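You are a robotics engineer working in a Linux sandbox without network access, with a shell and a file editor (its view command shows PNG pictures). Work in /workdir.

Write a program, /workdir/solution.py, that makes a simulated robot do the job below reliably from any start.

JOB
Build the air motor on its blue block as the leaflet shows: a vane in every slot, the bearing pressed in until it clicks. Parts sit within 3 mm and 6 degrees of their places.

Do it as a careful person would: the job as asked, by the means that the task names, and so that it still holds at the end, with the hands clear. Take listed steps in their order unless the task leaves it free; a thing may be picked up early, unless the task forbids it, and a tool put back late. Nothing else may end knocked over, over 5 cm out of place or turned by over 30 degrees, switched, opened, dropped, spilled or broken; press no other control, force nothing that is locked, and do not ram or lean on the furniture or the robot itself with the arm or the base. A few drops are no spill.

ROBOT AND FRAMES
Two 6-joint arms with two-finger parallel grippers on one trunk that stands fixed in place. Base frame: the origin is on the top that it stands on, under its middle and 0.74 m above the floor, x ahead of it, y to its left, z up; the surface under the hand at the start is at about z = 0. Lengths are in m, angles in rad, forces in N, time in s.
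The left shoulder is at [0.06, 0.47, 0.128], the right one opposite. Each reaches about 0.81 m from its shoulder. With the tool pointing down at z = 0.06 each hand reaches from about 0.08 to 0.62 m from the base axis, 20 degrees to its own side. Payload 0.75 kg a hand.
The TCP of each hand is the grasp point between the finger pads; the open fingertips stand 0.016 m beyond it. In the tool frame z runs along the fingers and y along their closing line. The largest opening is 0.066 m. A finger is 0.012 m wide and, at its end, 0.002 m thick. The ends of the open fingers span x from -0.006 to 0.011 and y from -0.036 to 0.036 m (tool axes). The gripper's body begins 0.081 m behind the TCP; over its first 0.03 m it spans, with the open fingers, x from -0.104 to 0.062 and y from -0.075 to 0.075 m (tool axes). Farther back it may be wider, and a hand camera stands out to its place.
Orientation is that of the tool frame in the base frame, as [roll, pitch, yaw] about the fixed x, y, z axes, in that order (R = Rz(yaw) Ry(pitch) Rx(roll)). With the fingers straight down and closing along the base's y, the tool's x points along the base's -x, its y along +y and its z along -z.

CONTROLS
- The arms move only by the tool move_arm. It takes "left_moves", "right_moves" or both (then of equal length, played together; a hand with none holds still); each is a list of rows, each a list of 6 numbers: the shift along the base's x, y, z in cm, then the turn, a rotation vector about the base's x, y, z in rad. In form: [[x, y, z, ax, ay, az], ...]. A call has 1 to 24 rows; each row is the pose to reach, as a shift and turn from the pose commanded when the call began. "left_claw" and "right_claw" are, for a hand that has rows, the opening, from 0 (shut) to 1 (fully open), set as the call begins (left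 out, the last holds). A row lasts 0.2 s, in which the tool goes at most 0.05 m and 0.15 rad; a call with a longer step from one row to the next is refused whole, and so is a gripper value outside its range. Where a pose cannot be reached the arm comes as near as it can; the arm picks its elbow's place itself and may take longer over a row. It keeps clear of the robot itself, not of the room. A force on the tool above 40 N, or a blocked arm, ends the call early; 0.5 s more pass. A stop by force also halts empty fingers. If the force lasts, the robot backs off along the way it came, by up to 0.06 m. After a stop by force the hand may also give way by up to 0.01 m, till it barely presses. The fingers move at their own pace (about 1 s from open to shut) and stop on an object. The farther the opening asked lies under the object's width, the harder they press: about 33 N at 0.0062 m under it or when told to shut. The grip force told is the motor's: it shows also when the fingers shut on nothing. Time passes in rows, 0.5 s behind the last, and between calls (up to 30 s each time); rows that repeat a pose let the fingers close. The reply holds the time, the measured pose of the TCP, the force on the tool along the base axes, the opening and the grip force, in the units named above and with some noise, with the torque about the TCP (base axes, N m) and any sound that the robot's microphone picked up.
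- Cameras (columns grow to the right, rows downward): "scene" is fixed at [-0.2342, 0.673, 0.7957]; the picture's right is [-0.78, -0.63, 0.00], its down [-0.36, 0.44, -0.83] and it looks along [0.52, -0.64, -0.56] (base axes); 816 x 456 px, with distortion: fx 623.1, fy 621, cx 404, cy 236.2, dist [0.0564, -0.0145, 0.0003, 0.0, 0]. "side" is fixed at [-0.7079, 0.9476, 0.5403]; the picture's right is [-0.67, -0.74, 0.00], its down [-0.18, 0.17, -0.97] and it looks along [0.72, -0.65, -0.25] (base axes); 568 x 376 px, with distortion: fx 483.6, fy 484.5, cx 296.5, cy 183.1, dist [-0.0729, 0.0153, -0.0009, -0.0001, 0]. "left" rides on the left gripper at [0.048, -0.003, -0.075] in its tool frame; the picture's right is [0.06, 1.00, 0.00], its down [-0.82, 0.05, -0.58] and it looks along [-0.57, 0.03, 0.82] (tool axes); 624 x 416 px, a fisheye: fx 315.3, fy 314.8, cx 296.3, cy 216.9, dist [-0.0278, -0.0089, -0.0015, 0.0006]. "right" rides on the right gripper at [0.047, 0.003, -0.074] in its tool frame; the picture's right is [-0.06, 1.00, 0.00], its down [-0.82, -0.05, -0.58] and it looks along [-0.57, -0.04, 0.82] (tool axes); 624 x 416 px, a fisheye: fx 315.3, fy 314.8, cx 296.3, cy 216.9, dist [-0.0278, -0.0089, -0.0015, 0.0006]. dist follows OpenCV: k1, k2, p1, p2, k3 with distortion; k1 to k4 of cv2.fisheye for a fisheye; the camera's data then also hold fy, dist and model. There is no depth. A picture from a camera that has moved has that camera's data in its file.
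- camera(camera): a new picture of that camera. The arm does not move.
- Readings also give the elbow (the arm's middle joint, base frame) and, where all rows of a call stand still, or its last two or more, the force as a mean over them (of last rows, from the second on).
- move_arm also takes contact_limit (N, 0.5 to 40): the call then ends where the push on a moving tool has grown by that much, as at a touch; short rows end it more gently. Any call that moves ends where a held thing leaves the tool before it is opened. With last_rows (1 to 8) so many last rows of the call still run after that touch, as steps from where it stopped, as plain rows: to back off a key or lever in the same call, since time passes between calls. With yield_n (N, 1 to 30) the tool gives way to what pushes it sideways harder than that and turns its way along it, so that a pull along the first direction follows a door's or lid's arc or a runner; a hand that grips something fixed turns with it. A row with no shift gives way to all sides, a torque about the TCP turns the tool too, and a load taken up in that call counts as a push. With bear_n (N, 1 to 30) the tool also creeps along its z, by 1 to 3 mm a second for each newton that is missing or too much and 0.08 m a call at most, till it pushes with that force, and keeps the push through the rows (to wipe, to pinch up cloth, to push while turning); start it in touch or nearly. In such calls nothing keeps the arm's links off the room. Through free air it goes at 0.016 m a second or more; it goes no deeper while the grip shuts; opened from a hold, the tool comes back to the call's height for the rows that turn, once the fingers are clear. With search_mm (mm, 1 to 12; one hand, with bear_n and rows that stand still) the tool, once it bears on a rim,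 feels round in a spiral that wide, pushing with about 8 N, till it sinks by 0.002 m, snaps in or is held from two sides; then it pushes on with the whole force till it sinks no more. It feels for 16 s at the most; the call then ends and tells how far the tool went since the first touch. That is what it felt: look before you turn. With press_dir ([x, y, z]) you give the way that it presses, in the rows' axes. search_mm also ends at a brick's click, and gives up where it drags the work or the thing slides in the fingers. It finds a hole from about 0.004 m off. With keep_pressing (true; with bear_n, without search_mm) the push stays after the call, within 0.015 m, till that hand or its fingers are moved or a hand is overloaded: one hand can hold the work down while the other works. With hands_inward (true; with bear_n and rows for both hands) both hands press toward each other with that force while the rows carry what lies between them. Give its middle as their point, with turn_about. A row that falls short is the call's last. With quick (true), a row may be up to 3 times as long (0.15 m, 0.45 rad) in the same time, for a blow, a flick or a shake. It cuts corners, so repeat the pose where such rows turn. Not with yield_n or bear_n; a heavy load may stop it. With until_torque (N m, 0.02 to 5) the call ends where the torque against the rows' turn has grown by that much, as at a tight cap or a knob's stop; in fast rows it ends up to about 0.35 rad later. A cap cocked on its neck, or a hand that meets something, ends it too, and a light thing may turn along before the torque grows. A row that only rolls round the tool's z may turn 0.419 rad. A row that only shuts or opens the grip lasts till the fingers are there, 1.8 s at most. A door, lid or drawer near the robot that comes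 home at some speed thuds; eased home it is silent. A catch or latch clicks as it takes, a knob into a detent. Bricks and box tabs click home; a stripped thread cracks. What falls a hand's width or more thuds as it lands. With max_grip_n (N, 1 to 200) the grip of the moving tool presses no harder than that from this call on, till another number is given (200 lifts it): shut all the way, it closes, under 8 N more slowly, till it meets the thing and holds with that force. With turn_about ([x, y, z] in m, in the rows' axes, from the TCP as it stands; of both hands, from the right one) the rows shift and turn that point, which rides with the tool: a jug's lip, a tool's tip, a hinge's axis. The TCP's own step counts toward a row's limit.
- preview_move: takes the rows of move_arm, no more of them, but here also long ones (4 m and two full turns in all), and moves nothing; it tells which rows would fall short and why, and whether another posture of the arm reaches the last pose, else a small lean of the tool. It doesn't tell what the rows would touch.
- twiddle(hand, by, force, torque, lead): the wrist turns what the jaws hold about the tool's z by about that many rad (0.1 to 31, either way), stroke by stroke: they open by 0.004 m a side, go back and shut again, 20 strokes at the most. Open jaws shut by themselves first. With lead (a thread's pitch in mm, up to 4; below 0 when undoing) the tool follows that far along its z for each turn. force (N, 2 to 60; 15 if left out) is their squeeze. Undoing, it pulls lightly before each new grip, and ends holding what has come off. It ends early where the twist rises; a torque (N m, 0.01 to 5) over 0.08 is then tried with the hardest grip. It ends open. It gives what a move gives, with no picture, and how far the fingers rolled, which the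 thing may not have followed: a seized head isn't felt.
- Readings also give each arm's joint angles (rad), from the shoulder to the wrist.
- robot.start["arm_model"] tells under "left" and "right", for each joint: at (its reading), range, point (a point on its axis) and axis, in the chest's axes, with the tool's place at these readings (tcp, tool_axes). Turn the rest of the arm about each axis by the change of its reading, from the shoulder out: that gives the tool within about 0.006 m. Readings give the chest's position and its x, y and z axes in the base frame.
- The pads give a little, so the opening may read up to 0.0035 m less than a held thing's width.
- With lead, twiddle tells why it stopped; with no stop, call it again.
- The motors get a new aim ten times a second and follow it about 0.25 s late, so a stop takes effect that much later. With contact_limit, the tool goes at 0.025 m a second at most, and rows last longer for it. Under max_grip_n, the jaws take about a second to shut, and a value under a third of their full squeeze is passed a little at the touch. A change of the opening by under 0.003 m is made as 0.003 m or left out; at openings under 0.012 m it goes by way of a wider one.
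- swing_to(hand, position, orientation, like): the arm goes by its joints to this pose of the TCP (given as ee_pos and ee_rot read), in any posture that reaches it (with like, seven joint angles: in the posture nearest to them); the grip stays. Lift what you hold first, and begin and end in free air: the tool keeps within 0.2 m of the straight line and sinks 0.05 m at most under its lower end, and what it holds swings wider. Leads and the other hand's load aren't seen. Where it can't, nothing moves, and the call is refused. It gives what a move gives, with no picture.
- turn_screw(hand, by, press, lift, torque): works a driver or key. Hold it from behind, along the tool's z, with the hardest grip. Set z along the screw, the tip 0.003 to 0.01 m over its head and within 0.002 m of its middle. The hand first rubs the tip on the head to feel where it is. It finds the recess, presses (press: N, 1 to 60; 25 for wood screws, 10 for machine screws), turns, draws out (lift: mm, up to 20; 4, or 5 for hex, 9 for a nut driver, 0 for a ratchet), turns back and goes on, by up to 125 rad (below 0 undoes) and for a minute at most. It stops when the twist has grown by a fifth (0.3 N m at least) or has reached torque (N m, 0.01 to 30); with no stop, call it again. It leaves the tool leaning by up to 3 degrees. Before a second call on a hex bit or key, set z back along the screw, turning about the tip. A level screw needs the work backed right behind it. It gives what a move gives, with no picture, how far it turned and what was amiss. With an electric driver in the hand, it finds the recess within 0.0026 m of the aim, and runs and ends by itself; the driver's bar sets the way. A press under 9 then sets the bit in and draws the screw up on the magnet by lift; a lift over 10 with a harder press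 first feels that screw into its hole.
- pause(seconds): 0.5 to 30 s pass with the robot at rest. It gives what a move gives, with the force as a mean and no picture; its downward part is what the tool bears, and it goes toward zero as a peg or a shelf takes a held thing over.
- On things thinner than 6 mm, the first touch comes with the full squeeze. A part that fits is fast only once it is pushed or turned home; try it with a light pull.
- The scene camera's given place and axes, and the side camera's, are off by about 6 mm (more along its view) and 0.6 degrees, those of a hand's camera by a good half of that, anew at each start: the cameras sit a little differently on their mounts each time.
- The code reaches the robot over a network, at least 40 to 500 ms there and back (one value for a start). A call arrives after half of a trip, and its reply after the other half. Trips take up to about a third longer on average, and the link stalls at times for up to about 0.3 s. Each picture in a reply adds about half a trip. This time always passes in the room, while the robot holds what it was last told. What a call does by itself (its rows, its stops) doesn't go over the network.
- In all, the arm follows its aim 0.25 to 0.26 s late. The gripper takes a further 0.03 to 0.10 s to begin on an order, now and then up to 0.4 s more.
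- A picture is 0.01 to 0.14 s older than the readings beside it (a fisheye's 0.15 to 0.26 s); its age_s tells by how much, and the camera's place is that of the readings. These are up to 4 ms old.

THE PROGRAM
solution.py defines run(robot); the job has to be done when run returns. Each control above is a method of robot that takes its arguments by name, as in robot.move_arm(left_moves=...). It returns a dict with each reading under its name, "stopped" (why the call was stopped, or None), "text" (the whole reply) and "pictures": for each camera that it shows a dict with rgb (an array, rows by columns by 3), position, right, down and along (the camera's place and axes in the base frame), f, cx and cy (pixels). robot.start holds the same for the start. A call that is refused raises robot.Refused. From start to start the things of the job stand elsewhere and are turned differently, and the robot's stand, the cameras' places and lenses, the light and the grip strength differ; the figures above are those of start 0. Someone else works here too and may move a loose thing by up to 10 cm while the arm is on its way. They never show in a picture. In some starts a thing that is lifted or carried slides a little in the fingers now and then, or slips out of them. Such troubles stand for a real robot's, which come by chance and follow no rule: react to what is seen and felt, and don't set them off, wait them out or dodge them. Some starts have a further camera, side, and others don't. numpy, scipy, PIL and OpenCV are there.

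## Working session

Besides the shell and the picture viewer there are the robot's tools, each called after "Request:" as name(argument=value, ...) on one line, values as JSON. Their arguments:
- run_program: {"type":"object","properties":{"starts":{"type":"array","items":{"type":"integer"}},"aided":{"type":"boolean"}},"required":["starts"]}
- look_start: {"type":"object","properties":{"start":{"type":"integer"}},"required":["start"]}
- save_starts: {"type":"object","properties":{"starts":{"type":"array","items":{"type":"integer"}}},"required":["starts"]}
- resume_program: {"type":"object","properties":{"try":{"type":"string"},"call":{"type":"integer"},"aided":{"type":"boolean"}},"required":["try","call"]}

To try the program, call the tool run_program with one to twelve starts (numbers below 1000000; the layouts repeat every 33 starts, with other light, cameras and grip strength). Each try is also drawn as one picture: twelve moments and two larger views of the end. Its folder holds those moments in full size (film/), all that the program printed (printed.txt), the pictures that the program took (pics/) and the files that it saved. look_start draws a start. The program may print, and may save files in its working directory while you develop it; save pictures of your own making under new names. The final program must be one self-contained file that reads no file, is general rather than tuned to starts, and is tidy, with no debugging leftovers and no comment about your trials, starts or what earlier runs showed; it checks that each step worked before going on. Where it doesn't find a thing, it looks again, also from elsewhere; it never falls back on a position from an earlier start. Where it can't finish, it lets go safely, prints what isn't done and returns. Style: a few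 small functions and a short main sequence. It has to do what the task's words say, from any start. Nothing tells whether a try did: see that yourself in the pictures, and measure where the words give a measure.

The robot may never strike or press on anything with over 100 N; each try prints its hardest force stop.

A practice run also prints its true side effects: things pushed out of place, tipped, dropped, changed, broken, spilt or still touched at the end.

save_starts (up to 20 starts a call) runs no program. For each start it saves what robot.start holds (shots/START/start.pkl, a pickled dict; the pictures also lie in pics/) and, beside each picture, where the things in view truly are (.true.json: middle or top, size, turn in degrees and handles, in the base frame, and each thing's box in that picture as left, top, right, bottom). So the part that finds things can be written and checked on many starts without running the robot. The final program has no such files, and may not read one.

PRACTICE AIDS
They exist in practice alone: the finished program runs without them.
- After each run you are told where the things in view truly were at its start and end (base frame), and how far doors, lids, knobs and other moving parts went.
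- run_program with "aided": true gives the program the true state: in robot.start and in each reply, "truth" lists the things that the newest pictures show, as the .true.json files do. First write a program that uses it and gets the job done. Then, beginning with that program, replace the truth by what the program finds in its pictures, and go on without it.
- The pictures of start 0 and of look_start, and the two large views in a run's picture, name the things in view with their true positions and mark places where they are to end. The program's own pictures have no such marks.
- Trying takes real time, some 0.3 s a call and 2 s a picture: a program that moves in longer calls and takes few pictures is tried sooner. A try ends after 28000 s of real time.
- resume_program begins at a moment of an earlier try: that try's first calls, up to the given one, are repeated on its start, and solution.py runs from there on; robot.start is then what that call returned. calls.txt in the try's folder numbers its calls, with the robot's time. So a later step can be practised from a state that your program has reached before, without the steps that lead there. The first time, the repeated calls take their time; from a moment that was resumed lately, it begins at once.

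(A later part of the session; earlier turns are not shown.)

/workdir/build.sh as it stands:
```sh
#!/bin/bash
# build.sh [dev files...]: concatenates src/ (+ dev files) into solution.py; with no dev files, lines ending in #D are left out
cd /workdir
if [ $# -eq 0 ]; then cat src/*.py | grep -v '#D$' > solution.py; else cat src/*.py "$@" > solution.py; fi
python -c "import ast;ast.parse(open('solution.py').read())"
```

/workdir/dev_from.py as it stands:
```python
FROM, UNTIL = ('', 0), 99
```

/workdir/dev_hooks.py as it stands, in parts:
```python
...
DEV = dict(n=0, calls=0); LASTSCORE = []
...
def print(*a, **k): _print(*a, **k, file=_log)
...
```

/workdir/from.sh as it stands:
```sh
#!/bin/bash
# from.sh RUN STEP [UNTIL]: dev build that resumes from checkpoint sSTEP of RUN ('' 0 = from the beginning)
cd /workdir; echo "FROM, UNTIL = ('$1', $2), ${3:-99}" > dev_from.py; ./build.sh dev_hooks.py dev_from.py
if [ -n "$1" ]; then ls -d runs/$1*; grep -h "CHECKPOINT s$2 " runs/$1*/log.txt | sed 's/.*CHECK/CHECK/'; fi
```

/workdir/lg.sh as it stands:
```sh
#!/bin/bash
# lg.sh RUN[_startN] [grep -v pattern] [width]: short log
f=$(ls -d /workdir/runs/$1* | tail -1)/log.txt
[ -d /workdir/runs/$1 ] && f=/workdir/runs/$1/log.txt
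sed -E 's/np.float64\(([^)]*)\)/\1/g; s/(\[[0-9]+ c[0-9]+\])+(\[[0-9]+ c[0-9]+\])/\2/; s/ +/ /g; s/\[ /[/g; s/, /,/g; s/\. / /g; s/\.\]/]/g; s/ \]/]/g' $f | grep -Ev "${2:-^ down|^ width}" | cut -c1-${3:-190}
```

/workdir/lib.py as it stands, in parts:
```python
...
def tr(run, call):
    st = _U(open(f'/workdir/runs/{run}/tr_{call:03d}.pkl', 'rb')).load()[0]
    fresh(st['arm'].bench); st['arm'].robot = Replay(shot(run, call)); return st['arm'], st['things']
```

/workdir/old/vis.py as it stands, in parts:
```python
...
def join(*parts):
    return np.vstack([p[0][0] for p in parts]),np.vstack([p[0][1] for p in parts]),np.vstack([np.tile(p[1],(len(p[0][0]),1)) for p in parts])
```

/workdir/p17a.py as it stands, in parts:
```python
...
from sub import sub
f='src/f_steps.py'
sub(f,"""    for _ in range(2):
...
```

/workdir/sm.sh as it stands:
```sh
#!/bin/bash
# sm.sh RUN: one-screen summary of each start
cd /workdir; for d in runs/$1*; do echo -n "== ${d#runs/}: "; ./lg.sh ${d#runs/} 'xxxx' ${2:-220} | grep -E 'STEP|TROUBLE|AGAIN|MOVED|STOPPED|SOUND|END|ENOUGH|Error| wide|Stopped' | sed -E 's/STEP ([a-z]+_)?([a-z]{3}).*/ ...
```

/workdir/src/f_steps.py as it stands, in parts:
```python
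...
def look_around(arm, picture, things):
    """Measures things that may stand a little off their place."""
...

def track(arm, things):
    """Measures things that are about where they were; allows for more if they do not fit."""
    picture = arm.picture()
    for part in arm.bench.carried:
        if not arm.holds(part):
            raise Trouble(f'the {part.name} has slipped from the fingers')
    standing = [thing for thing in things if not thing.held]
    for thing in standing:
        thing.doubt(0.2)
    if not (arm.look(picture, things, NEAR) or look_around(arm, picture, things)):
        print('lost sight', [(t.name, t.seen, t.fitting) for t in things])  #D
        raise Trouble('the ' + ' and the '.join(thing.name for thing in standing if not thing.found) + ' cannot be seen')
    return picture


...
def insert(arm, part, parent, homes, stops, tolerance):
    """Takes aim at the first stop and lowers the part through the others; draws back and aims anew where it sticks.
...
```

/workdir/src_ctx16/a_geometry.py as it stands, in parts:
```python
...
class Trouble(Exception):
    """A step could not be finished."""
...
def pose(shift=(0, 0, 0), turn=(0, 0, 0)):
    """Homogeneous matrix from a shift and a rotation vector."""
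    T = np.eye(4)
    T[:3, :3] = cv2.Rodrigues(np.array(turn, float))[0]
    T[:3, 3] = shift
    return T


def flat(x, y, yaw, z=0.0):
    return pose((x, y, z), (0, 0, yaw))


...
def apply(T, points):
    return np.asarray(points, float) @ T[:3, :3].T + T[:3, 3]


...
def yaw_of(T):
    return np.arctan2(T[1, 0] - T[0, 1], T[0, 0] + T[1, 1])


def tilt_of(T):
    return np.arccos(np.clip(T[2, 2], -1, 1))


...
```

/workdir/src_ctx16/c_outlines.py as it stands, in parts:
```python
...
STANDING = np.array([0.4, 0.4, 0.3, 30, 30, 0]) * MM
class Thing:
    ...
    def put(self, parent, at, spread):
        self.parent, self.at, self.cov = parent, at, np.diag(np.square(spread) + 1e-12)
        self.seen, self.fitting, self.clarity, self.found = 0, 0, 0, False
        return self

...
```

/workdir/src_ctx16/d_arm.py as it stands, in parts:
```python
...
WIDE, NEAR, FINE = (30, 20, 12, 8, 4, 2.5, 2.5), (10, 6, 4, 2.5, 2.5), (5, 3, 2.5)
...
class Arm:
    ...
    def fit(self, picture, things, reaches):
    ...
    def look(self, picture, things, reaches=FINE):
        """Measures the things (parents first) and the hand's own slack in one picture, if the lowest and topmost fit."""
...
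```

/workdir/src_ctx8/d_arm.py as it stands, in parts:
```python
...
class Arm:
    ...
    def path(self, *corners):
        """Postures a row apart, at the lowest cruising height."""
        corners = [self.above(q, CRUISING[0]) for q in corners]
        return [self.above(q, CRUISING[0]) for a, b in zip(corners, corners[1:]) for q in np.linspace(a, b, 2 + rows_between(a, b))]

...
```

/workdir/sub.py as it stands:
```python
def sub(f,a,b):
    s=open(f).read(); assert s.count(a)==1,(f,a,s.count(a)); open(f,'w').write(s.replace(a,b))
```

```bash
cd /workdir && cat > p17b.py <<'E'
import sys; sys.path.insert(0,'.')
from sub import sub
f='src/f_steps.py'
sub(f,'''def track(arm, things):
''','''def find_lean(arm, picture, things):
    """Measures a pin that may lean any way in its hole."""
    pin, fits = arm.bench.pin, []
    upright = flat(*pin.at[:2, 3], yaw_of(pin.at), pin.at[2, 3])
    for lean in product(0.025 * np.arange(-4, 5), repeat=2):
        pin.put(pin.parent, upright @ pose(turn=(*lean, 0)), STANDING * [1, 1, 3, 0.5, 0.5, 1])
        arm.fit(picture, things, NEAR)
        fits.append((pin.fitting - 50 * np.hypot(*lean), pin.at))
    pin.at = max(fits, key=first)[1]
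    return arm.look(picture, things, NEAR)


def track(arm, things):
''')
sub(f,'''    if not (arm.look(picture, things, NEAR) or look_around(arm, picture, things)):
        print('lost sight', [(t.name, t.seen, t.fitting) for t in things])  #D
        raise Trouble('the ' + ' and the '.join(thing.name for thing in standing if not thing.found) + ' cannot be seen')
    return picture
''','''    if arm.look(picture, things, NEAR):
        return picture
    leaning = standing[0].found and standing[-1] is arm.bench.pin
    if leaning and find_lean(arm, picture, things) or look_around(arm, picture, things):
        return picture
    print('lost sight', [(t.name, t.seen, t.fitting) for t in things])  #D
    raise Trouble('the ' + ' and the '.join(thing.name for thing in standing if not thing.found) + ' cannot be seen')
''')
E
python p17b.py; cat > t91.py <<'E'
from lib import *
import time
prev=None
for c in (145,147,160,170,180,182):
    arm,things=tr('081_start246',c); pin=things[-1]
    if prev is not None and c!=147: pin.at,pin.cov=prev
    b=apply(pin.at,[0,0,.068])*1e3
    t=time.time()
    try: track(arm,things)
    except Trouble as e: print(e)
    print(c,[(t.seen,t.fitting) for t in things],b,'->',apply(pin.at,[0,0,.068])*1e3,apply(pin.at,[0,0,.034])*1e3,np.degrees(tilt_of(pin.at)),round(time.time()-t,1))
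    prev=pin.at,pin.cov
E
python t91.py
```

```text
145 [(137, 110), (49, 40)] [ 0.   24.7  91.74] -> [-1.43 23.59 91.94] [-0.75 24.06 57.95] 1.404861535375952 0.1
147 [(102, 93), (49, 44)] [-1.43 23.59 91.94] -> [ 3.61 25.59 91.43] [ 1.76 25.01 57.49] 3.264233664052455 3.3
160 [(139, 128), (49, 45)] [ 3.61 25.59 91.43] -> [ 3.18 25.89 90.78] [ 1.49 25.2  56.83] 3.062259453029925 0.0
170 [(137, 129), (49, 45)] [ 3.18 25.89 90.78] -> [ 3.22 25.94 90.77] [ 1.5  25.25 56.83] 3.1222821240817558 0.0
180 [(136, 126), (49, 44)] [ 3.22 25.94 90.77] -> [ 3.24 25.99 90.75] [ 1.52 25.3  56.8 ] 3.124703607381927 0.1
182 [(137, 119), (49, 45)] [ 3.24 25.99 90.75] -> [ 3.26 25.99 90.73] [ 1.53 25.3  56.78] 3.1313123321946863 0.1
```

```bash
cd /workdir && python - <<'E'
import sys; sys.path.insert(0,'.')
from sub import sub
sub('dev_hooks.py','''def track(arm, things):
''','''_find_lean = find_lean
def find_lean(arm, picture, things):
    DEV['quiet'] = True
    try: r = _find_lean(arm, picture, things)
    finally: DEV['quiet'] = False
    print(' wide lean', r, apply(arm.bench.pin.at, [0, 0, .068]) * 1e3, [(t.seen, t.fitting) for t in things])
    return r
def track(arm, things):
''')
E
./from.sh '' 0; df -h /workdir | tail -1; du -sh runs
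```

```text
/dev/vda        252G   16G   66G  20% /
14G	runs
```

Request:
run_program(starts=[249,250,251,252,253,254,255,258,259,260,261,262], aided=true)

```text
start 249: the program ran to its end; ended at 1251 s after 644 calls; force stops 0; side effects: none; picture: runs/082_start249/film.png
truly, at the start (base frame, m): motor bench block middle [0.313, -0.059, 0.017], turned -8.0 degrees; motor cylinder middle [0.172, 0.171, 0.023], turned -114.0 degrees; dowel pin middle [0.396, 0.166, 0.039], turned -53.0 degrees; motor rotor middle [0.211, 0.049, 0.042], turned 12.0 degrees; rotor vane middle [0.266, -0.254, 0.028], turned 5.0 degrees; rotor vane middle [0.269, -0.29, 0.028], turned 5.0 degrees; rotor vane middle [0.272, -0.326, 0.028], turned 5.0 degrees; rotor vane middle [0.276, -0.362, 0.028], turned 5.0 degrees; rotor vane middle [0.279, -0.398, 0.028], turned 5.0 degrees; rotor vane middle [0.282, -0.434, 0.028], turned 5.0 degrees; front end plate middle [0.366, -0.252, 0.006], turned 36.0 degrees; ball bearing middle [0.108, -0.151, 0.004], turned 115.0 degrees; vane holder middle [0.274, -0.344, 0.009], turned -85.0 degrees; rotor holder middle [0.373, 0.196, 0.01], turned -53.0 degrees; fuse stand middle [0.275, 0.79, 0.007], turned 0.0 degrees
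truly, at the end (base frame, m): motor bench block middle [0.313, -0.059, 0.017], turned -8.0 degrees; motor cylinder middle [0.313, -0.059, 0.053], turned -9.0 degrees; dowel pin middle [0.316, -0.035, 0.05], turned -65.0 degrees; motor rotor middle [0.313, -0.059, 0.061], turned -8.0 degrees; rotor vane middle [0.304, -0.07, 0.052], turned 52.0 degrees; rotor vane middle [0.318, -0.072, 0.052], turned 112.0 degrees; rotor vane middle [0.298, -0.057, 0.052], turned -8.0 degrees; rotor vane middle [0.327, -0.061, 0.052], turned 172.0 degrees; rotor vane middle [0.307, -0.046, 0.052], turned -68.0 degrees; rotor vane middle [0.321, -0.048, 0.052], turned 53.0 degrees; front end plate middle [0.313, -0.059, 0.081], turned -8.0 degrees; ball bearing middle [0.313, -0.059, 0.085], turned 110.0 degrees; vane holder middle [0.274, -0.349, 0.009], turned -85.0 degrees; fuse stand middle [0.275, 0.79, 0.007], turned 0.0 degrees

start 250: the program ran to its end; ended at 1347 s after 716 calls; force stops 0; side effects: none; picture: runs/082_start250/film.png
truly, at the start (base frame, m): motor bench block middle [0.42, 0.122, 0.017], turned -180.0 degrees; motor cylinder middle [0.327, -0.195, 0.023], turned -167.0 degrees; dowel pin middle [0.152, 0.224, 0.039], turned -93.0 degrees; motor rotor middle [0.281, 0.13, 0.042], turned 101.0 degrees; rotor vane middle [0.132, -0.044, 0.028], turned 24.0 degrees; rotor vane middle [0.146, -0.077, 0.028], turned 24.0 degrees; rotor vane middle [0.161, -0.11, 0.028], turned 24.0 degrees; rotor vane middle [0.175, -0.142, 0.028], turned 24.0 degrees; rotor vane middle [0.19, -0.175, 0.028], turned 24.0 degrees; rotor vane middle [0.204, -0.208, 0.028], turned 24.0 degrees; front end plate middle [0.128, 0.062, 0.006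], turned -95.0 degrees; ball bearing middle [0.46, -0.265, 0.004], turned -54.0 degrees; vane holder middle [0.168, -0.126, 0.009], turned -66.0 degrees; rotor holder middle [0.154, 0.262, 0.01], turned -93.0 degrees; air motor leaflet middle [0.599, 0.006, 0.133], turned -90.0 degrees
truly, at the end (base frame, m): motor bench block middle [0.42, 0.122, 0.017], turned -180.0 degrees; motor cylinder middle [0.419, 0.121, 0.053], turned -179.0 degrees; dowel pin middle [0.42, 0.097, 0.048], turned 32.0 degrees; motor rotor middle [0.42, 0.121, 0.061], turned -60.0 degrees; rotor vane middle [0.428, 0.109, 0.052], turned -57.0 degrees; rotor vane middle [0.436, 0.122, 0.052], turned 2.0 degrees; rotor vane middle [0.428, 0.136, 0.052], turned -117.0 degrees; rotor vane middle [0.412, 0.136, 0.052], turned -57.0 degrees; rotor vane middle [0.406, 0.121, 0.052], turned 2.0 degrees; rotor vane middle [0.413, 0.11, 0.052], turned 60.0 degrees; front end plate middle [0.42, 0.121, 0.081], turned -179.0 degrees; ball bearing middle [0.42, 0.121, 0.085], turned 58.0 degrees; rotor holder middle [0.154, 0.26, 0.01], turned -93.0 degrees

start 251: the program ran to its end; ended at 1102 s after 658 calls; force stops 0; side effects: none; picture: runs/082_start251/film.png
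truly, at the start (base frame, m): motor bench block middle [0.363, -0.245, 0.017], turned 53.0 degrees; motor cylinder middle [0.348, 0.101, 0.023], turned 86.0 degrees; dowel pin middle [0.256, 0.192, 0.039], turned -60.0 degrees; motor rotor middle [0.136, -0.009, 0.042], turned 63.0 degrees; rotor vane middle [0.173, -0.146, 0.028], turned -26.0 degrees; rotor vane middle [0.158, -0.179, 0.028], turned -26.0 degrees; rotor vane middle [0.142, -0.211, 0.028], turned -26.0 degrees; rotor vane middle [0.126, -0.244, 0.028], turned -26.0 degrees; rotor vane middle [0.111, -0.276, 0.028], turned -26.0 degrees; rotor vane middle [0.095, -0.309, 0.028], turned -26.0 degrees; front end plate middle [0.363, -0.014, 0.006], turned -125.0 degrees; ball bearing middle [0.251, -0.326, 0.004], turned -172.0 degrees; vane holder middle [0.134, -0.227, 0.009], turned -116.0 degrees; rotor holder middle [0.237, 0.225, 0.01], turned -60.0 degrees; air motor leaflet middle [0.566, -0.07, 0.133], turned -89.0 degrees
truly, at the end (base frame, m): motor bench block middle [0.363, -0.245, 0.017], turned 53.0 degrees; motor cylinder middle [0.362, -0.245, 0.053], turned 51.0 degrees; dowel pin middle [0.343, -0.23, 0.048], turned -152.0 degrees; motor rotor middle [0.363, -0.245, 0.061], turned -5.0 degrees; rotor vane middle [0.371, -0.234, 0.052], turned 57.0 degrees; rotor vane middle [0.377, -0.246, 0.052], turned -5.0 degrees; rotor vane middle [0.357, -0.232, 0.052], turned 115.0 degrees; rotor vane middle [0.369, -0.258, 0.052], turned -65.0 degrees; rotor vane middle [0.355, -0.256, 0.052], turned 55.0 degrees; rotor vane middle [0.348, -0.243, 0.052], turned -6.0 degrees; front end plate middle [0.363, -0.244, 0.081], turned 54.0 degrees; ball bearing middle [0.363, -0.244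, 0.085], turned -148.0 degrees; fuse stand middle [0.225, 0.84, 0.007], turned 0.0 degrees

start 252: the program ran to its end; ended at 1151 s after 622 calls; force stops 0; side effects: none; picture: runs/082_start252/film.png
truly, at the start (base frame, m): motor bench block middle [0.323, -0.09, 0.017], turned -114.0 degrees; motor cylinder middle [0.194, -0.001, 0.023], turned -108.0 degrees; dowel pin middle [0.314, 0.191, 0.039], turned -61.0 degrees; motor rotor middle [0.094, 0.078, 0.042], turned -97.0 degrees; rotor vane middle [0.134, -0.217, 0.028], turned 18.0 degrees; rotor vane middle [0.146, -0.251, 0.028], turned 18.0 degrees; rotor vane middle [0.157, -0.286, 0.028], turned 18.0 degrees; rotor vane middle [0.168, -0.32, 0.028], turned 18.0 degrees; rotor vane middle [0.18, -0.354, 0.028], turned 18.0 degrees; rotor vane middle [0.191, -0.388, 0.028], turned 18.0 degrees; front end plate middle [0.234, -0.527, 0.006], turned -52.0 degrees; ball bearing middle [0.317, -0.276, 0.004], turned 170.0 degrees; vane holder middle [0.163, -0.303, 0.009], turned -72.0 degrees; rotor holder middle [0.295, 0.224, 0.01], turned -61.0 degrees; fuse stand middle [0.275, 0.79, 0.007], turned 0.0 degrees
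truly, at the end (base frame, m): motor bench block middle [0.323, -0.09, 0.017], turned -114.0 degrees; motor cylinder middle [0.324, -0.09, 0.053], turned -114.0 degrees; dowel pin middle [0.346, -0.1, 0.048], turned -24.0 degrees; motor rotor middle [0.323, -0.09, 0.061], turned -114.0 degrees; rotor vane middle [0.317, -0.104, 0.052], turned 66.0 degrees; rotor vane middle [0.308, -0.092, 0.052], turned 5.0 degrees; rotor vane middle [0.332, -0.102, 0.052], turned 126.0 degrees; rotor vane middle [0.313, -0.076, 0.052], turned -55.0 degrees; rotor vane middle [0.337, -0.088, 0.052], turned -174.0 degrees; rotor vane middle [0.33, -0.075, 0.052], turned 68.0 degrees; front end plate middle [0.324, -0.09, 0.081], turned -114.0 degrees; ball bearing middle [0.324, -0.09, 0.085], turned 177.0 degrees; vane holder middle [0.167, -0.299, 0.009], turned -71.0 degrees

start 253: the program ran to its end; ended at 1210 s after 662 calls; force stops 0; side effects: none; picture: runs/082_start253/film.png
truly, at the start (base frame, m): motor bench block middle [0.174, -0.092, 0.017], turned -96.0 degrees; motor cylinder middle [0.096, -0.272, 0.023], turned 80.0 degrees; dowel pin middle [0.315, -0.019, 0.039], turned -105.0 degrees; motor rotor middle [0.405, 0.15, 0.042], turned 134.0 degrees; rotor vane middle [0.265, -0.203, 0.028], turned -21.0 degrees; rotor vane middle [0.252, -0.236, 0.028], turned -21.0 degrees; rotor vane middle [0.239, -0.27, 0.028], turned -21.0 degrees; rotor vane middle [0.226, -0.303, 0.028], turned -21.0 degrees; rotor vane middle [0.213, -0.337, 0.028], turned -21.0 degrees; rotor vane middle [0.2, -0.37, 0.028], turned -21.0 degrees; front end plate middle [0.386, -0.423, 0.006], turned 167.0 degrees; ball bearing middle [0.286,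 -0.563, 0.004], turned -123.0 degrees; vane holder middle [0.232, -0.286, 0.009], turned -111.0 degrees; air motor leaflet middle [0.535, -0.149, 0.133], turned -93.0 degrees; fuse stand middle [0.225, 0.74, 0.007], turned 0.0 degrees
truly, at the end (base frame, m): motor bench block middle [0.174, -0.091, 0.017], turned -96.0 degrees; motor cylinder middle [0.174, -0.092, 0.053], turned -94.0 degrees; dowel pin middle [0.198, -0.094, 0.048], turned -5.0 degrees; motor rotor middle [0.174, -0.091, 0.061], turned -156.0 degrees; rotor vane middle [0.16, -0.097, 0.052], turned -159.0 degrees; rotor vane middle [0.172, -0.106, 0.052], turned 81.0 degrees; rotor vane middle [0.161, -0.082, 0.052], turned -39.0 degrees; rotor vane middle [0.175, -0.075, 0.052], turned -100.0 degrees; rotor vane middle [0.186, -0.101, 0.052], turned -39.0 degrees; rotor vane middle [0.187, -0.085, 0.052], turned 21.0 degrees; front end plate middle [0.173, -0.091, 0.081], turned -95.0 degrees; ball bearing middle [0.173, -0.091, 0.085], turned -38.0 degrees; vane holder middle [0.239, -0.283, 0.009], turned -110.0 degrees

start 254: the program ran to its end; ended at 1332 s after 729 calls; force stops 1, the hardest at 40 N; side effects: none; picture: runs/082_start254/film.png
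truly, at the start (base frame, m): motor bench block middle [0.287, 0.052, 0.017], turned -116.0 degrees; motor cylinder middle [0.419, 0.089, 0.023], turned -14.0 degrees; dowel pin middle [0.197, 0.206, 0.039], turned -103.0 degrees; motor rotor middle [0.295, 0.17, 0.042], turned 104.0 degrees; rotor vane middle [0.282, -0.105, 0.028], turned -6.0 degrees; rotor vane middle [0.278, -0.141, 0.028], turned -6.0 degrees; rotor vane middle [0.275, -0.177, 0.028], turned -6.0 degrees; rotor vane middle [0.271, -0.213, 0.028], turned -6.0 degrees; rotor vane middle [0.268, -0.249, 0.028], turned -6.0 degrees; rotor vane middle [0.264, -0.284, 0.028], turned -6.0 degrees; front end plate middle [0.429, -0.32, 0.006], turned -7.0 degrees; ball bearing middle [0.425, -0.04, 0.004], turned -38.0 degrees; vane holder middle [0.273, -0.195, 0.009], turned -96.0 degrees; rotor holder middle [0.206, 0.243, 0.01], turned -103.0 degrees; air motor leaflet middle [0.609, -0.083, 0.133], turned -90.0 degrees
truly, at the end (base frame, m): motor bench block middle [0.287, 0.052, 0.017], turned -116.0 degrees; motor cylinder middle [0.287, 0.051, 0.053], turned -115.0 degrees; motor rotor middle [0.288, 0.051, 0.061], turned 65.0 degrees; rotor vane middle [0.294, 0.066, 0.052], turned 65.0 degrees; rotor vane middle [0.296, 0.04, 0.052], turned 125.0 degrees; rotor vane middle [0.302, 0.053, 0.052], turned 7.0 degrees; rotor vane middle [0.279, 0.064, 0.052], turned -54.0 degrees; rotor vane middle [0.281, 0.036, 0.052], turned 68.0 degrees; rotor vane middle [0.273, 0.05, 0.052], turned 7.0 degrees; front end plate middle [0.288, 0.051, 0.081], turned -116.0 degrees; ball bearing middle [0.288, 0.051, 0.085], turned -35.0 degrees; rotor holder middle [0.205, 0.242, 0.01], turned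 -104.0 degrees

start 255: the program ran to its end; ended at 1300 s after 658 calls; force stops 0; side effects: none; picture: runs/082_start255/film.png
truly, at the start (base frame, m): motor bench block middle [0.324, -0.096, 0.017], turned -97.0 degrees; motor cylinder middle [0.236, 0.072, 0.023], turned -72.0 degrees; dowel pin middle [0.193, 0.202, 0.039], turned -63.0 degrees; motor rotor middle [0.137, 0.014, 0.042], turned -129.0 degrees; rotor vane middle [0.177, -0.094, 0.028], turned 1.0 degrees; rotor vane middle [0.178, -0.13, 0.028], turned 1.0 degrees; rotor vane middle [0.178, -0.166, 0.028], turned 1.0 degrees; rotor vane middle [0.179, -0.202, 0.028], turned 1.0 degrees; rotor vane middle [0.179, -0.238, 0.028], turned 1.0 degrees; rotor vane middle [0.18, -0.274, 0.028], turned 1.0 degrees; front end plate middle [0.35, -0.402, 0.006], turned 77.0 degrees; ball bearing middle [0.05, -0.115, 0.004], turned -97.0 degrees; vane holder middle [0.178, -0.184, 0.009], turned -89.0 degrees; rotor holder middle [0.176, 0.236, 0.01], turned -63.0 degrees
truly, at the end (base frame, m): motor bench block middle [0.324, -0.096, 0.017], turned -97.0 degrees; motor cylinder middle [0.324, -0.095, 0.053], turned -98.0 degrees; dowel pin middle [0.348, -0.099, 0.048], turned -6.0 degrees; motor rotor middle [0.324, -0.096, 0.061], turned -38.0 degrees; rotor vane middle [0.309, -0.102, 0.052], turned 19.0 degrees; rotor vane middle [0.311, -0.086, 0.052], turned -41.0 degrees; rotor vane middle [0.326, -0.08, 0.052], turned -101.0 degrees; rotor vane middle [0.322, -0.112, 0.052], turned 79.0 degrees; rotor vane middle [0.336, -0.105, 0.052], turned 140.0 degrees; rotor vane middle [0.338, -0.09, 0.052], turned -161.0 degrees; front end plate middle [0.324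, -0.096, 0.081], turned -96.0 degrees; ball bearing middle [0.324, -0.096, 0.085], turned -134.0 degrees; fuse stand middle [0.225, 0.84, 0.007], turned 0.0 degrees

start 258: the program ran to its end; ended at 1377 s after 734 calls; force stops 0; side effects: none; picture: runs/082_start258/film.png
truly, at the start (base frame, m): motor bench block middle [0.337, 0.061, 0.017], turned -122.0 degrees; motor cylinder middle [0.195, 0.019, 0.023], turned 22.0 degrees; dowel pin middle [0.233, 0.223, 0.039], turned -115.0 degrees; motor rotor middle [0.106, 0.168, 0.042], turned -157.0 degrees; rotor vane middle [0.138, -0.222, 0.028], turned 26.0 degrees; rotor vane middle [0.154, -0.255, 0.028], turned 26.0 degrees; rotor vane middle [0.17, -0.287, 0.028], turned 26.0 degrees; rotor vane middle [0.185, -0.319, 0.028], turned 26.0 degrees; rotor vane middle [0.201, -0.352, 0.028], turned 26.0 degrees; rotor vane middle [0.217, -0.384, 0.028], turned 26.0 degrees; front end plate middle [0.256, -0.112, 0.006], turned -163.0 degrees; ball bearing middle [0.119, -0.02, 0.004], turned 161.0 degrees; air motor leaflet middle [0.575, 0.03, 0.133], turned -90.0 degrees; rotor holder middle [0.248, 0.258, 0.01], turned -115.0 degrees; vane holder middle [0.178, -0.303, 0.009], turned -64.0 degrees
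truly, at the end (base frame, m): motor bench block middle [0.337, 0.061, 0.017], turned -123.0 degrees; motor cylinder middle [0.337, 0.06, 0.053], turned -121.0 degrees; dowel pin middle [0.358, 0.047, 0.048], turned 177.0 degrees; motor rotor middle [0.337, 0.06, 0.061], turned 1.0 degrees; rotor vane middle [0.352, 0.061, 0.052], turned -178.0 degrees; rotor vane middle [0.345, 0.075, 0.052], turned -117.0 degrees; rotor vane middle [0.329, 0.075, 0.052], turned -57.0 degrees; rotor vane middle [0.32, 0.06, 0.052], turned 2.0 degrees; rotor vane middle [0.329, 0.046, 0.052], turned 62.0 degrees; rotor vane middle [0.344, 0.049, 0.052], turned 121.0 degrees; front end plate middle [0.337, 0.06, 0.081], turned -122.0 degrees; ball bearing middle [0.337, 0.06, 0.085], turned -111.0 degrees; vane holder middle [0.183, -0.298, 0.009], turned -62.0 degrees; fuse stand middle [0.225, 0.84, 0.007], turned 0.0 degrees; rotor holder middle [0.249, 0.257, 0.01], turned -114.0 degrees

start 259: the program ran to its end; ended at 1185 s after 615 calls; force stops 0; side effects: none; picture: runs/082_start259/film.png
truly, at the start (base frame, m): motor bench block middle [0.182, -0.015, 0.017], turned 90.0 degrees; motor cylinder middle [0.046, 0.155, 0.023], turned 156.0 degrees; dowel pin middle [0.303, 0.236, 0.039], turned -70.0 degrees; motor rotor middle [0.345, 0.151, 0.042], turned 10.0 degrees; rotor vane middle [0.254, -0.139, 0.028], turned -25.0 degrees; rotor vane middle [0.239, -0.172, 0.028], turned -25.0 degrees; rotor vane middle [0.224, -0.205, 0.028], turned -25.0 degrees; rotor vane middle [0.209, -0.237, 0.028], turned -25.0 degrees; rotor vane middle [0.194, -0.27, 0.028], turned -25.0 degrees; rotor vane middle [0.178, -0.303, 0.028], turned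 -25.0 degrees; front end plate middle [0.341, 0.018, 0.006], turned 56.0 degrees; ball bearing middle [0.349, -0.318, 0.004], turned 36.0 degrees; vane holder middle [0.216, -0.221, 0.009], turned -115.0 degrees; rotor holder middle [0.29, 0.272, 0.01], turned -70.0 degrees; air motor leaflet middle [0.575, -0.124, 0.133], turned -95.0 degrees
truly, at the end (base frame, m): motor bench block middle [0.182, -0.015, 0.017], turned 90.0 degrees; motor cylinder middle [0.182, -0.014, 0.053], turned 90.0 degrees; dowel pin middle [0.158, -0.015, 0.048], turned -29.0 degrees; motor rotor middle [0.182, -0.014, 0.061], turned -31.0 degrees; rotor vane middle [0.183, -0.001, 0.052], turned 88.0 degrees; rotor vane middle [0.195, -0.008, 0.052], turned -151.0 degrees; rotor vane middle [0.169, -0.007, 0.052], turned -30.0 degrees; rotor vane middle [0.195, -0.022, 0.052], turned 149.0 degrees; rotor vane middle [0.17, -0.022, 0.052], turned 29.0 degrees; rotor vane middle [0.182, -0.029, 0.052], turned -91.0 degrees; front end plate middle [0.182, -0.014, 0.081], turned 91.0 degrees; ball bearing middle [0.182, -0.014, 0.085], turned 69.0 degrees; rotor holder middle [0.29, 0.27, 0.01], turned -71.0 degrees

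start 260: the program ran to its end; ended at 1218 s after 656 calls; force stops 0; side effects: none; picture: runs/082_start260/film.png
truly, at the start (base frame, m): motor bench block middle [0.177, 0.034, 0.017], turned 163.0 degrees; motor cylinder middle [0.394, 0.058, 0.023], turned -16.0 degrees; dowel pin middle [0.119, 0.25, 0.039], turned -84.0 degrees; motor rotor middle [0.108, 0.177, 0.042], turned 30.0 degrees; rotor vane middle [0.083, -0.087, 0.028], turned 30.0 degrees; rotor vane middle [0.101, -0.118, 0.028], turned 30.0 degrees; rotor vane middle [0.119, -0.149, 0.028], turned 30.0 degrees; rotor vane middle [0.137, -0.18, 0.028], turned 30.0 degrees; rotor vane middle [0.155, -0.211, 0.028], turned 30.0 degrees; rotor vane middle [0.174, -0.243, 0.028], turned 30.0 degrees; front end plate middle [0.296, -0.153, 0.006], turned 13.0 degrees; ball bearing middle [0.31, -0.345, 0.004], turned 137.0 degrees; air motor leaflet middle [0.57, 0.093, 0.133], turned -90.0 degrees; vane holder middle [0.128, -0.165, 0.009], turned -60.0 degrees; rotor holder middle [0.115, 0.288, 0.01], turned -84.0 degrees
truly, at the end (base frame, m): motor bench block middle [0.177, 0.034, 0.017], turned 163.0 degrees; motor cylinder middle [0.176, 0.034, 0.053], turned 163.0 degrees; dowel pin middle [0.169, 0.01, 0.048], turned 42.0 degrees; motor rotor middle [0.177, 0.034, 0.061], turned 164.0 degrees; rotor vane middle [0.191, 0.029, 0.052], turned 163.0 degrees; front end plate middle [0.177, 0.033, 0.081], turned 163.0 degrees; ball bearing middle [0.177, 0.033, 0.085], turned -179.0 degrees; rotor holder middle [0.114, 0.286, 0.01], turned -85.0 degrees

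start 261: the program ran to its end; ended at 1200 s after 650 calls; force stops 0; side effects: none; picture: runs/082_start261/film.png
truly, at the start (base frame, m): motor bench block middle [0.18, 0.068, 0.017], turned -103.0 degrees; motor cylinder middle [0.321, -0.006, 0.023], turned -8.0 degrees; dowel pin middle [0.206, 0.246, 0.039], turned -82.0 degrees; motor rotor middle [0.382, 0.1, 0.042], turned -61.0 degrees; rotor vane middle [0.218, -0.163, 0.028], turned -34.0 degrees; rotor vane middle [0.198, -0.193, 0.028], turned -34.0 degrees; rotor vane middle [0.178, -0.223, 0.028], turned -34.0 degrees; rotor vane middle [0.158, -0.253, 0.028], turned -34.0 degrees; rotor vane middle [0.138, -0.283, 0.028], turned -34.0 degrees; rotor vane middle [0.118, -0.313, 0.028], turned -34.0 degrees; front end plate middle [0.341, -0.267, 0.006], turned -62.0 degrees; ball bearing middle [0.394, 0.026, 0.004], turned -35.0 degrees; vane holder middle [0.168, -0.238, 0.009], turned -124.0 degrees; air motor leaflet middle [0.592, 0.051, 0.133], turned -89.0 degrees; rotor holder middle [0.201, 0.283, 0.01], turned -82.0 degrees
truly, at the end (base frame, m): motor bench block middle [0.18, 0.068, 0.017], turned -103.0 degrees; motor cylinder middle [0.18, 0.068, 0.053], turned -104.0 degrees; motor rotor middle [0.18, 0.068, 0.061], turned -45.0 degrees; front end plate middle [0.18, 0.068, 0.081], turned -103.0 degrees; ball bearing middle [0.18, 0.068, 0.085], turned -76.0 degrees; rotor holder middle [0.201, 0.283, 0.01], turned -82.0 degrees

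start 262: the program ran to its end; ended at 1109 s after 665 calls; force stops 0; side effects: none; picture: runs/082_start262/film.png
truly, at the start (base frame, m): motor bench block middle [0.221, -0.144, 0.017], turned 132.0 degrees; motor cylinder middle [0.357, -0.359, 0.023], turned 115.0 degrees; dowel pin middle [0.28, 0.05, 0.039], turned -89.0 degrees; motor rotor middle [0.368, 0.077, 0.042], turned -152.0 degrees; rotor vane middle [0.249, -0.333, 0.028], turned -11.0 degrees; rotor vane middle [0.242, -0.368, 0.028], turned -11.0 degrees; rotor vane middle [0.236, -0.403, 0.028], turned -11.0 degrees; rotor vane middle [0.229, -0.439, 0.028], turned -11.0 degrees; rotor vane middle [0.222, -0.474, 0.028], turned -11.0 degrees; rotor vane middle [0.215, -0.509, 0.028], turned -11.0 degrees; front end plate middle [0.411, -0.133, 0.006], turned 75.0 degrees; ball bearing middle [0.339, -0.277, 0.004], turned -74.0 degrees; vane holder middle [0.232, -0.421, 0.009], turned -101.0 degrees; air motor leaflet middle [0.595, -0.226, 0.133], turned -87.0 degrees; fuse stand middle [0.275, 0.69, 0.007], turned 0.0 degrees
truly, at the end (base frame, m): motor bench block middle [0.221, -0.144, 0.017], turned 132.0 degrees; motor cylinder middle [0.221, -0.144, 0.053], turned 131.0 degrees; dowel pin middle [0.202, -0.16, 0.048], turned -105.0 degrees; motor rotor middle [0.221, -0.144, 0.061], turned -168.0 degrees; rotor vane middle [0.225, -0.131, 0.052], turned 72.0 degrees; rotor vane middle [0.211, -0.134, 0.052], turned -48.0 degrees; rotor vane middle [0.235, -0.141, 0.052], turned -168.0 degrees; rotor vane middle [0.231, -0.155, 0.052], turned 131.0 degrees; rotor vane middle [0.207, -0.147, 0.052], turned 12.0 degrees; rotor vane middle [0.216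, -0.158, 0.052], turned 72.0 degrees; front end plate middle [0.221, -0.143, 0.081], turned 131.0 degrees; ball bearing middle [0.221, -0.143, 0.085], turned -66.0 degrees; vane holder middle [0.239, -0.422, 0.009], turned -100.0 degrees; fuse stand middle [0.275, 0.69, 0.007], turned 0.0 degrees
```

```bash
cd /workdir && ./sm.sh 082 | sed -E 's/\[[0-9]+ c[0-9]+\] ?//g; s/,\[\(52[^]]*\]\]/ V/; s/MOVED ([a-z ]+) \[[^;]*;/MV \1;/g' | cut -c1-700; for s in 249 250 251 252 253 254 255 258 259 260 261 262; do grep END runs/082_start$s/log.txt | grep -o "(52," | wc -l; done | tr '\n' ' '; ./lg.sh 082_start249 xxx 150 | awk '/STEP press_pin/,/STEP set_rotor/' | grep -E "push|eased|pressed"
```

```text
== 082_start249: ove;bea;par;pin;w;cyl;pin;w;w;rot;w;w;rot;van;van;van;van;van;van;van;pla;bea;bea;snap;END 644 2083 [cyl [0 0 53] 0/0,pin [0 24 50] -57/1,rot [0 0 61] 0/0,pla [0 0 81] 0/0,bea [0 0 85] 117/0 V;
== 082_start250: ove;bea;par;pin;cyl;pin;rot;rot;van;van;van;van;van;van;van;pla;bea;bea;snap;END 716 2118 [cyl [1 1 53] 0/0,pin [0 25 48] -148/1,rot [0 1 61] 119/0,pla [0 1 81] 0/0,bea [0 1 85] -122/0 V;
== 082_start251: ove;bea;par;pin;cyl;pin;w;rot;rot;van;van;van;van;van;van;van;pla;bea;bea;snap;END 658 1846 [cyl [-1 1 53] -2/0,pin [0 25 48] 155/1,rot [0 0 61] -58/0,pla [1 1 81] 0/0,bea [1 1 85] 158/0 V;
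== 082_start252: ove;bea;par;pin;cyl;pin;rot;rot;van;van;van;van;AGAIN;AGAIN;van;van;van;pla;bea;bea;snap;END 622 1944 [cyl [0 1 53] 0/0,pin [0 25 48] 90/0,rot [0 0 61] 0/0,pla [0 1 81] 0/0,bea [0 1 85] -68/0 V;
== 082_start253: ove;bea;par;pin;cyl;pin;rot;rot;van;van;van;van;AGAIN;AGAIN;van;van;van;pla;bea;bea;snap;END 662 2063 [cyl [1 0 53] 2/0,pin [0 24 48] 90/1,rot [0 0 61] -59/0,pla [0 -1 81] 0/0,bea [0 -1 85] 58/0 V;
== 082_start254: ove;bea;par;pin;cyl;pin;STOPPED;!pin does not go home;rot;rot;van;w;van;van;van;van;w;van;van;pla;w;bea;bea;snap;END 729 2146 [cyl [1 0 53] 0/0,rot [0 1 61] -178/0,pla [0 1 81] 0/0,bea [0 1 85] 81/0 V;
== 082_start255: ove;bea;par;pin;w;w;cyl;w;pin;rot;w;rot;van;van;van;van;AGAIN;AGAIN;van;van;van;pla;bea;bea;snap;END 658 2190 [cyl [-1 0 53] 0/0,pin [0 24 48] 90/1,rot [0 0 61] 58/0,pla [0 0 81] 0/0,bea [0 0 85] -36/0 V;
== 082_start258: ove;bea;par;pin;cyl;pin;rot;rot;van;van;van;van;van;w;van;van;pla;w;bea;w;bea;snap;END 734 2278 [cyl [1 1 53] 2/0,pin [0 25 48] -59/1,rot [1 1 61] 124/0,pla [1 1 81] 0/0,bea [1 1 85] 11/0 V;
== 082_start259: ove;bea;par;pin;cyl;pin;rot;rot;van;van;van;van;van;van;van;pla;bea;bea;snap;END 615 1888 [cyl [1 0 53] 0/0,pin [0 24 48] -119/0,rot [1 0 61] -121/0,pla [1 0 81] 0/0,bea [1 0 85] -20/0 V;
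== 082_start260: ove;bea;par;pin;cyl;pin;w;rot;w;rot;van;w;AGAIN;AGAIN;van;van;AGAIN;AGAIN;van;van;van;van;pla;w;bea;bea;snap;END 656 2090 [cyl [1 0 53] 0/0,pin [1 25 48] -121/0,rot [0 0 61] 0/0,pla [0 1 81] 0/0,bea [0 1 85] 18/0 V;
== 082_start261: ove;bea;par;MV motor cylinder;MV motor cylinder;pin;cyl;pin;rot;rot;van;van;AGAIN;van;van;van;van;van;pla;w;bea;bea;snap;END 650 2025 [cyl [0 0 53] 0/0,pin [-1 25 48] -90/0,rot [0 0 61] 58/0,pla [0 0 81] 0/0,bea [0 0 85] 27/0 V;
== 082_start262: ove;bea;par;pin;w;!pin does not sit in its place;cyl;pin;w;w;w;w;rot;w;rot;van;van;van;van;AGAIN;van;van;van;pla;bea;bea;snap;END 665 1845 [cyl [0 0 53] 0/0,pin [1 25 48] 122/1,rot [0 0 61] 59/0,pla [1 -1 81] 0/0,bea [1 -1 85] 162/0 V;
6 6 6 6 6 6 6 6 6 6 6 6 [94 c221] push 0 [0.91 1 6.89] [-2.63 -0.71 -3.54] [3.4,-2.1,6.4] [0 2 4 1 -5 -1] ['pin [0 24 56] -58/1']
[95 c223] push 2.5 [0.59 0.62 6.84] [-1.74 -2.29 -0.56] [4.4,-5.0,10.1] [3 0 6 -2 -5 5] ['pin [0 24 56] -58/1']
[96 c225] push 5.0 [0.45 0.66 6.88] [-0.67 -4.6 0.93] [4.6,-6.2,11.6] [4 -1 7 -2 -6 6] ['pin [0 24 56] -58/1']
[97 c227] push 7.5 [-0.23 1.08 6.91] [0.8 -1.59 -0.57] [-5.5,13.8,5.2] [3 -4 9 1 -7 4] ['pin [0 24 56] -57/1']
[98 c229] push 10.0 [-0.16 0.98 6.86] [5.49 0.28 -3] [-6.8,15.2,8.5] [3 -7 11 2 -7 4] ['pin [0 24 56] -57/1']
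[99 c231] push 12.5 [-0.17 0.86 5.95] [1.8 -1.33 3.29] [6.4,-5.2,20.7] [4 -8 9 3 -1 5] ['pin [0 24 55] -57/1']
[100 c233] push 12.5 [-0.41 0.96 5.86] [2.55 -3.18 1.62] [7.3,-7.0,20.6] [3 -9 10 6 -0 2] ['pin [0 24 55] -57/1']
[101 c235] push 15.0 [-0.93 0.86 5.54] [3.52 -3.77 -6.26] [3.7,-2.5,22.0] [2 -12 13 10 0 -2] ['pin [-1 24 55] -57/1']
[102 c237] push 17.5 [-1.25 0.91 5.47] [2.69 1.07 -6.78] [2.9,-3.6,25.4] [1 -14 14 12 2 0] ['pin [-1 24 55] -57/2']
[103 c239] push 20.0 [-1.05 1.89 3.52] [5.27 3.61 -0.41] [5.2,-6.1,29.8] [1 -17 15 11 5 4] ['pin [-1 25 52] -56/2']
[104 c241] push 20.0 [-1.72 2.81 0.86] [10.09 7.33 -0.53] [0.5,5.0,25.7] [1 -18 19 11 7 4] ['pin [-1 25 50] -56/3']
[105 c243] eased [-0.39 0.63 0.42] [-1.6 -0.94 4.82] [4.3,-5.5,7.8] ['pin [0 24 50] -57/1']
[106 c245] eased [-2.11 -1.38 3.06] [-4.19 -1.3 -10.79] [-3.4,7.5,0.3] ['pin [0 24 50] -57/1']
 pressed pin inf ['cyl [-1 -1 53] 0/0','pin [0 24 50] -57/1',[]]
[110 c256] push 0 [-0.01 -2.27 12.47] [-8.85 -6.28 1.19] [-7.3,14.5,-3.1] [-0 -1 5 -4 -4 5] ['pin [0 24 50] -57/1']
[111 c258] push 2.5 [-2.12 0.01 8.62] [10.06 4.76 -0.29] [-4.9,10.2,-0.1] [-2 -3 2 -2 -6 2] ['pin [0 24 50] -57/1']
[112 c260] push 2.5 [-0.76 2.35 2.55] [8.1 4.22 -6.22] [1.1,-3.8,5.2] [-4 1 -1 -0 -1 -1] ['pin [0 24 50] -57/1']
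[113 c262] push 2.5 [-0.09 2.48 -0.52] [9.08 5.22 -5.54] [0.1,1.0,5.8] [-3 2 5 -3 -1 6] ['pin [0 24 50] -57/1']
 push 2.5 [1.27 0.39 -1.12] [-5.27 -0.12 13.53] [3.7,-4.3,11.3] [-1 3 7 -5 4 11] ['pin [1 23 50] -57/3']
[116 c266] push 5.0 [1.22 0.59 -1.12] [-3.49 -6.23 5.75] [-5.3,12.5,2.9] [1 2 7 -5 2 5] ['pin [1 23 50] -58/3']
[117 c268] eased [-0.03 0.53 -0.7] [-2.56 -4.38 0.09] [-8.9,15.1,-2.1] ['pin [0 23 50] -58/3']
 pressed pin -0.001130052953103311 ['cyl [0 -1 53] 0/2','pin [0 23 50] -58/3',[]]
```

```bash
cd /workdir && ./lg.sh 082_start254 xxx 150 | awk '/STEP press_pin/,/STEP set_rotor/' | grep -E "push|eased|pressed|plan|STOP|TROU|round" | sed -E 's/\] \[[-0-9. ]+\] \[/] [/; s/\[[0-9]+ c[0-9]+\]//'; grep -o "pin \[[^]]*\] [-0-9/]*" runs/082_start254/log.txt | tail -2
```

```text
plan pin left 2.25 lean 0.15 [-1.14 0.46 1.36 0.23 1.24 2.21] [-1.14 0.46 1.36 0.23 1.24 2.21]
 round [-0.44 0.1 2.05 1.57 -1.92] [(69,66),(5,2),(60,45)]
 push 0 [-0.05 -1.26 14.44] [-6.6,13.0,-2.2] [1 -2 -1 -0 2 2] ['pin [0 25 54] -90/1']
 push 2.5 [-0.93 -0.9 12.28] [-3.5,8.5,-0.6] [-0 -4 -5 0 4 5] ['pin [0 25 54] -90/1']
 push 2.5 [-1.76 1.88 7.12] [1.2,-1.8,4.6] [-1 -2 -7 -2 5 5] ['pin [0 25 54] -90/1']
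 push 2.5 [-0.5 1.08 5.31] [0.8,-1.2,7.5] [-1 -1 -1 -4 4 6] ['pin [1 26 54] -90/1']
 push 2.5 [-0.21 0.93 5.26] [-0.3,-1.0,7.2] [-1 -2 1 -4 4 4] ['pin [1 26 54] -90/2']
 push 5.0 [-0.09 0.67 4.94] [-0.8,2.4,9.4] [-0 -3 2 -5 6 4] ['pin [1 26 54] -90/2']
 push 7.5 [0.24 -0.08 4.99] [-2.0,3.8,12.3] [-0 -5 3 -5 6 5] ['pin [1 26 54] -90/3']
 push 10.0 [0.21 0.14 4.84] [0.2,-1.1,16.1] [-0 -7 3 -4 6 5] ['pin [1 26 54] -90/2']
 push 12.5 [-0.26 0.78 4.18] [3.0,-5.1,21.8] [0 -9 4 -5 4 7] ['pin [1 26 53] -90/2']
 push 15.0 [-0.35 -0.6 3.33] [2.2,-4.0,24.0] [1 -11 7 -5 5 6] ['pin [1 26 53] -89/3']
 push 15.0 [-0.47 -0.43 3.32] [0.1,5.0,20.7] [3 -13 8 -12 1 6] ['pin [1 26 52] -89/3']
 push 17.5 [-0.67 -0.04 2.52] [-3.7,11.4,17.8] [5 -15 10 -19 -2 8] ['pin [1 26 52] -89/3']
 push 17.5 [-0.57 -0.16 2.32] [-4.7,15.3,20.0] [7 -16 9 -26 -1 11] ['pin [1 26 51] -89/3']
 push 20.0 [-0.39 -0.13 2.08] [6.9,-8.2,36.6] [6 -15 6 -27 4 7] ['pin [1 26 51] -89/3']
STOPPED stopped in row 1 (left hand): the force on the tool passed its limit at 40 N (the readings are from after the stop); the commanded pose is now
 push 22.5 [-0.54 0.4 1.76] [-2.0,6.8,-1.1] [5 -16 6 -26 4 3] ['pin [1 26 51] -90/2']
 push 25.0 [-1.76 2.87 -1.18] [9.2,-13.3,29.1] [5 -16 6 -26 4 3] ['pin [0 25 48] -87/1']
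 eased [-1.16 2.08 2.65] [-2.9,10.0,-3.7] ['pin [0 25 48] -87/1']
 eased [-1.89 -1.52 3.05] [2.3,-4.8,1.3] ['pin [0 25 48] -87/1']
 pressed pin inf ['cyl [0 0 53] 0/0','pin [0 25 48] -87/1',[]]
 round [-0.91 -0.24 -0.32 4.54 -0.88] [(75,74),(5,5),(54,38)]
 push 0 [0.01 -2.6 10.61] [-6.0,12.4,-2.8] [0 1 -0 1 2 1] ['pin [0 25 48] -87/1']
 push 2.5 [-1.22 -0.94 9.38] [-0.8,-0.8,2.7] [-2 -0 -4 2 0 0] ['pin [0 25 48] -87/1']
 push 2.5 [-1.28 3.03 3.63] [0.5,-1.8,4.8] [-1 1 -6 -4 2 4] ['pin [0 25 48] -87/1']
 eased [0.04 2.29 2.41] [0.9,-3.7,4.2] ['pin [0 25 48] -87/1']
 eased [-1.2 0.85 2.28] [-0.8,0.5,3.1] ['pin [0 25 48] -87/1']
 pressed pin inf ['cyl [0 0 53] 0/0','pin [0 25 48] -87/1',[]]
 round [-0.5 -1.53 -2.39 4.99 0.9] [(75,74),(7,6),(58,45)]
 push 0 [0.09 -2.16 7.21] [-6.2,12.0,-1.9] [-0 -0 5 -2 -2 -1] ['pin [0 25 48] -87/1']
 push 2.5 [-2.67 2.7 -0.32] [1.9,-2.8,5.6] [-1 1 -0 -2 -1 3] ['pin [0 25 48] -87/1']
 eased [-1.41 1.17 -0.87] [2.1,-7.8,13.1] ['pin [0 25 48] -87/1']
 eased [-0.69 0.1 -0.04] [-6.2,13.1,-0.9] ['pin [0 25 48] -87/1']
 pressed pin inf ['cyl [1 0 53] 0/0','pin [0 25 48] -87/1',[]]
TROUBLE press_pin the pin does not go home
plan pin left 2.24 lean 0.15 [-1.14 0.45 1.36 0.23 1.23 2.21] [-1.14 0.45 1.36 0.23 1.23 2.21]
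 round [-0.62 0.42 -1.05 4.13 1.81] [(60,60),(2,0),(53,37)]
 push 0 [-1.31 -0.69 6.19] [0.1,-1.8,4.5] [0 2 -0 2 0 -1] ['pin [0 25 48] -87/1']
 push 0.0 [-1.07 -0.46 4.26] [1.0,-3.5,4.8] [-1 2 1 2 -2 2] ['pin [0 25 48] -87/1']
 push 0.0 [-0.82 -0.13 3.34] [0.7,-2.4,4.4] [-3 1 4 1 -5 4] ['pin [0 25 48] -87/1']
 push 0.0 [0.37 1.01 0.63] [-3.4,6.3,0.3] [-3 -1 7 1 -8 5] ['pin [0 25 48] -87/1']
 push 0.0 [0.66 0.33 0.03] [1.8,-2.6,5.3] [-1 -1 10 -3 -10 6] ['pin [0 25 48] -87/1']
 push 2.5 [0.68 -0.12 -0.18] [-1.1,2.1,9.3] [-1 -1 9 -1 -9 3] ['pin [0 25 48] -87/1']
 push 5.0 [0.46 -0.17 -0.27] [5.6,-7.5,15.7] [-1 -1 7 1 -8 4] ['pin [0 25 48] -87/1']
 eased [0.18 -0.83 -0.09] [-4.7,12.7,-1.4] ['pin [0 25 48] -87/1']
 eased [-0.4 -0.91 -0.35] [5.7,-11.4,12.9] ['pin [0 25 48] -87/1']
 eased [-0.57 -0.74 -0.21] [6.6,-11.7,12.1] ['pin [0 25 48] -87/1']
 eased [-0.69 -0.37 -0.31] [4.0,-10.5,10.9] ['pin [0 25 48] -87/1']
 eased [-0.72 -0.37 -0.28] [4.0,-10.3,10.3] ['pin [0 25 48] -87/1']
 pressed pin -0.0002811617024074814 ['cyl [0 0 53] 0/0','pin [0 25 48] -87/1',[]]
pin [ 0 25 48] -87/1
pin [ 0 25 48] -87/0
```

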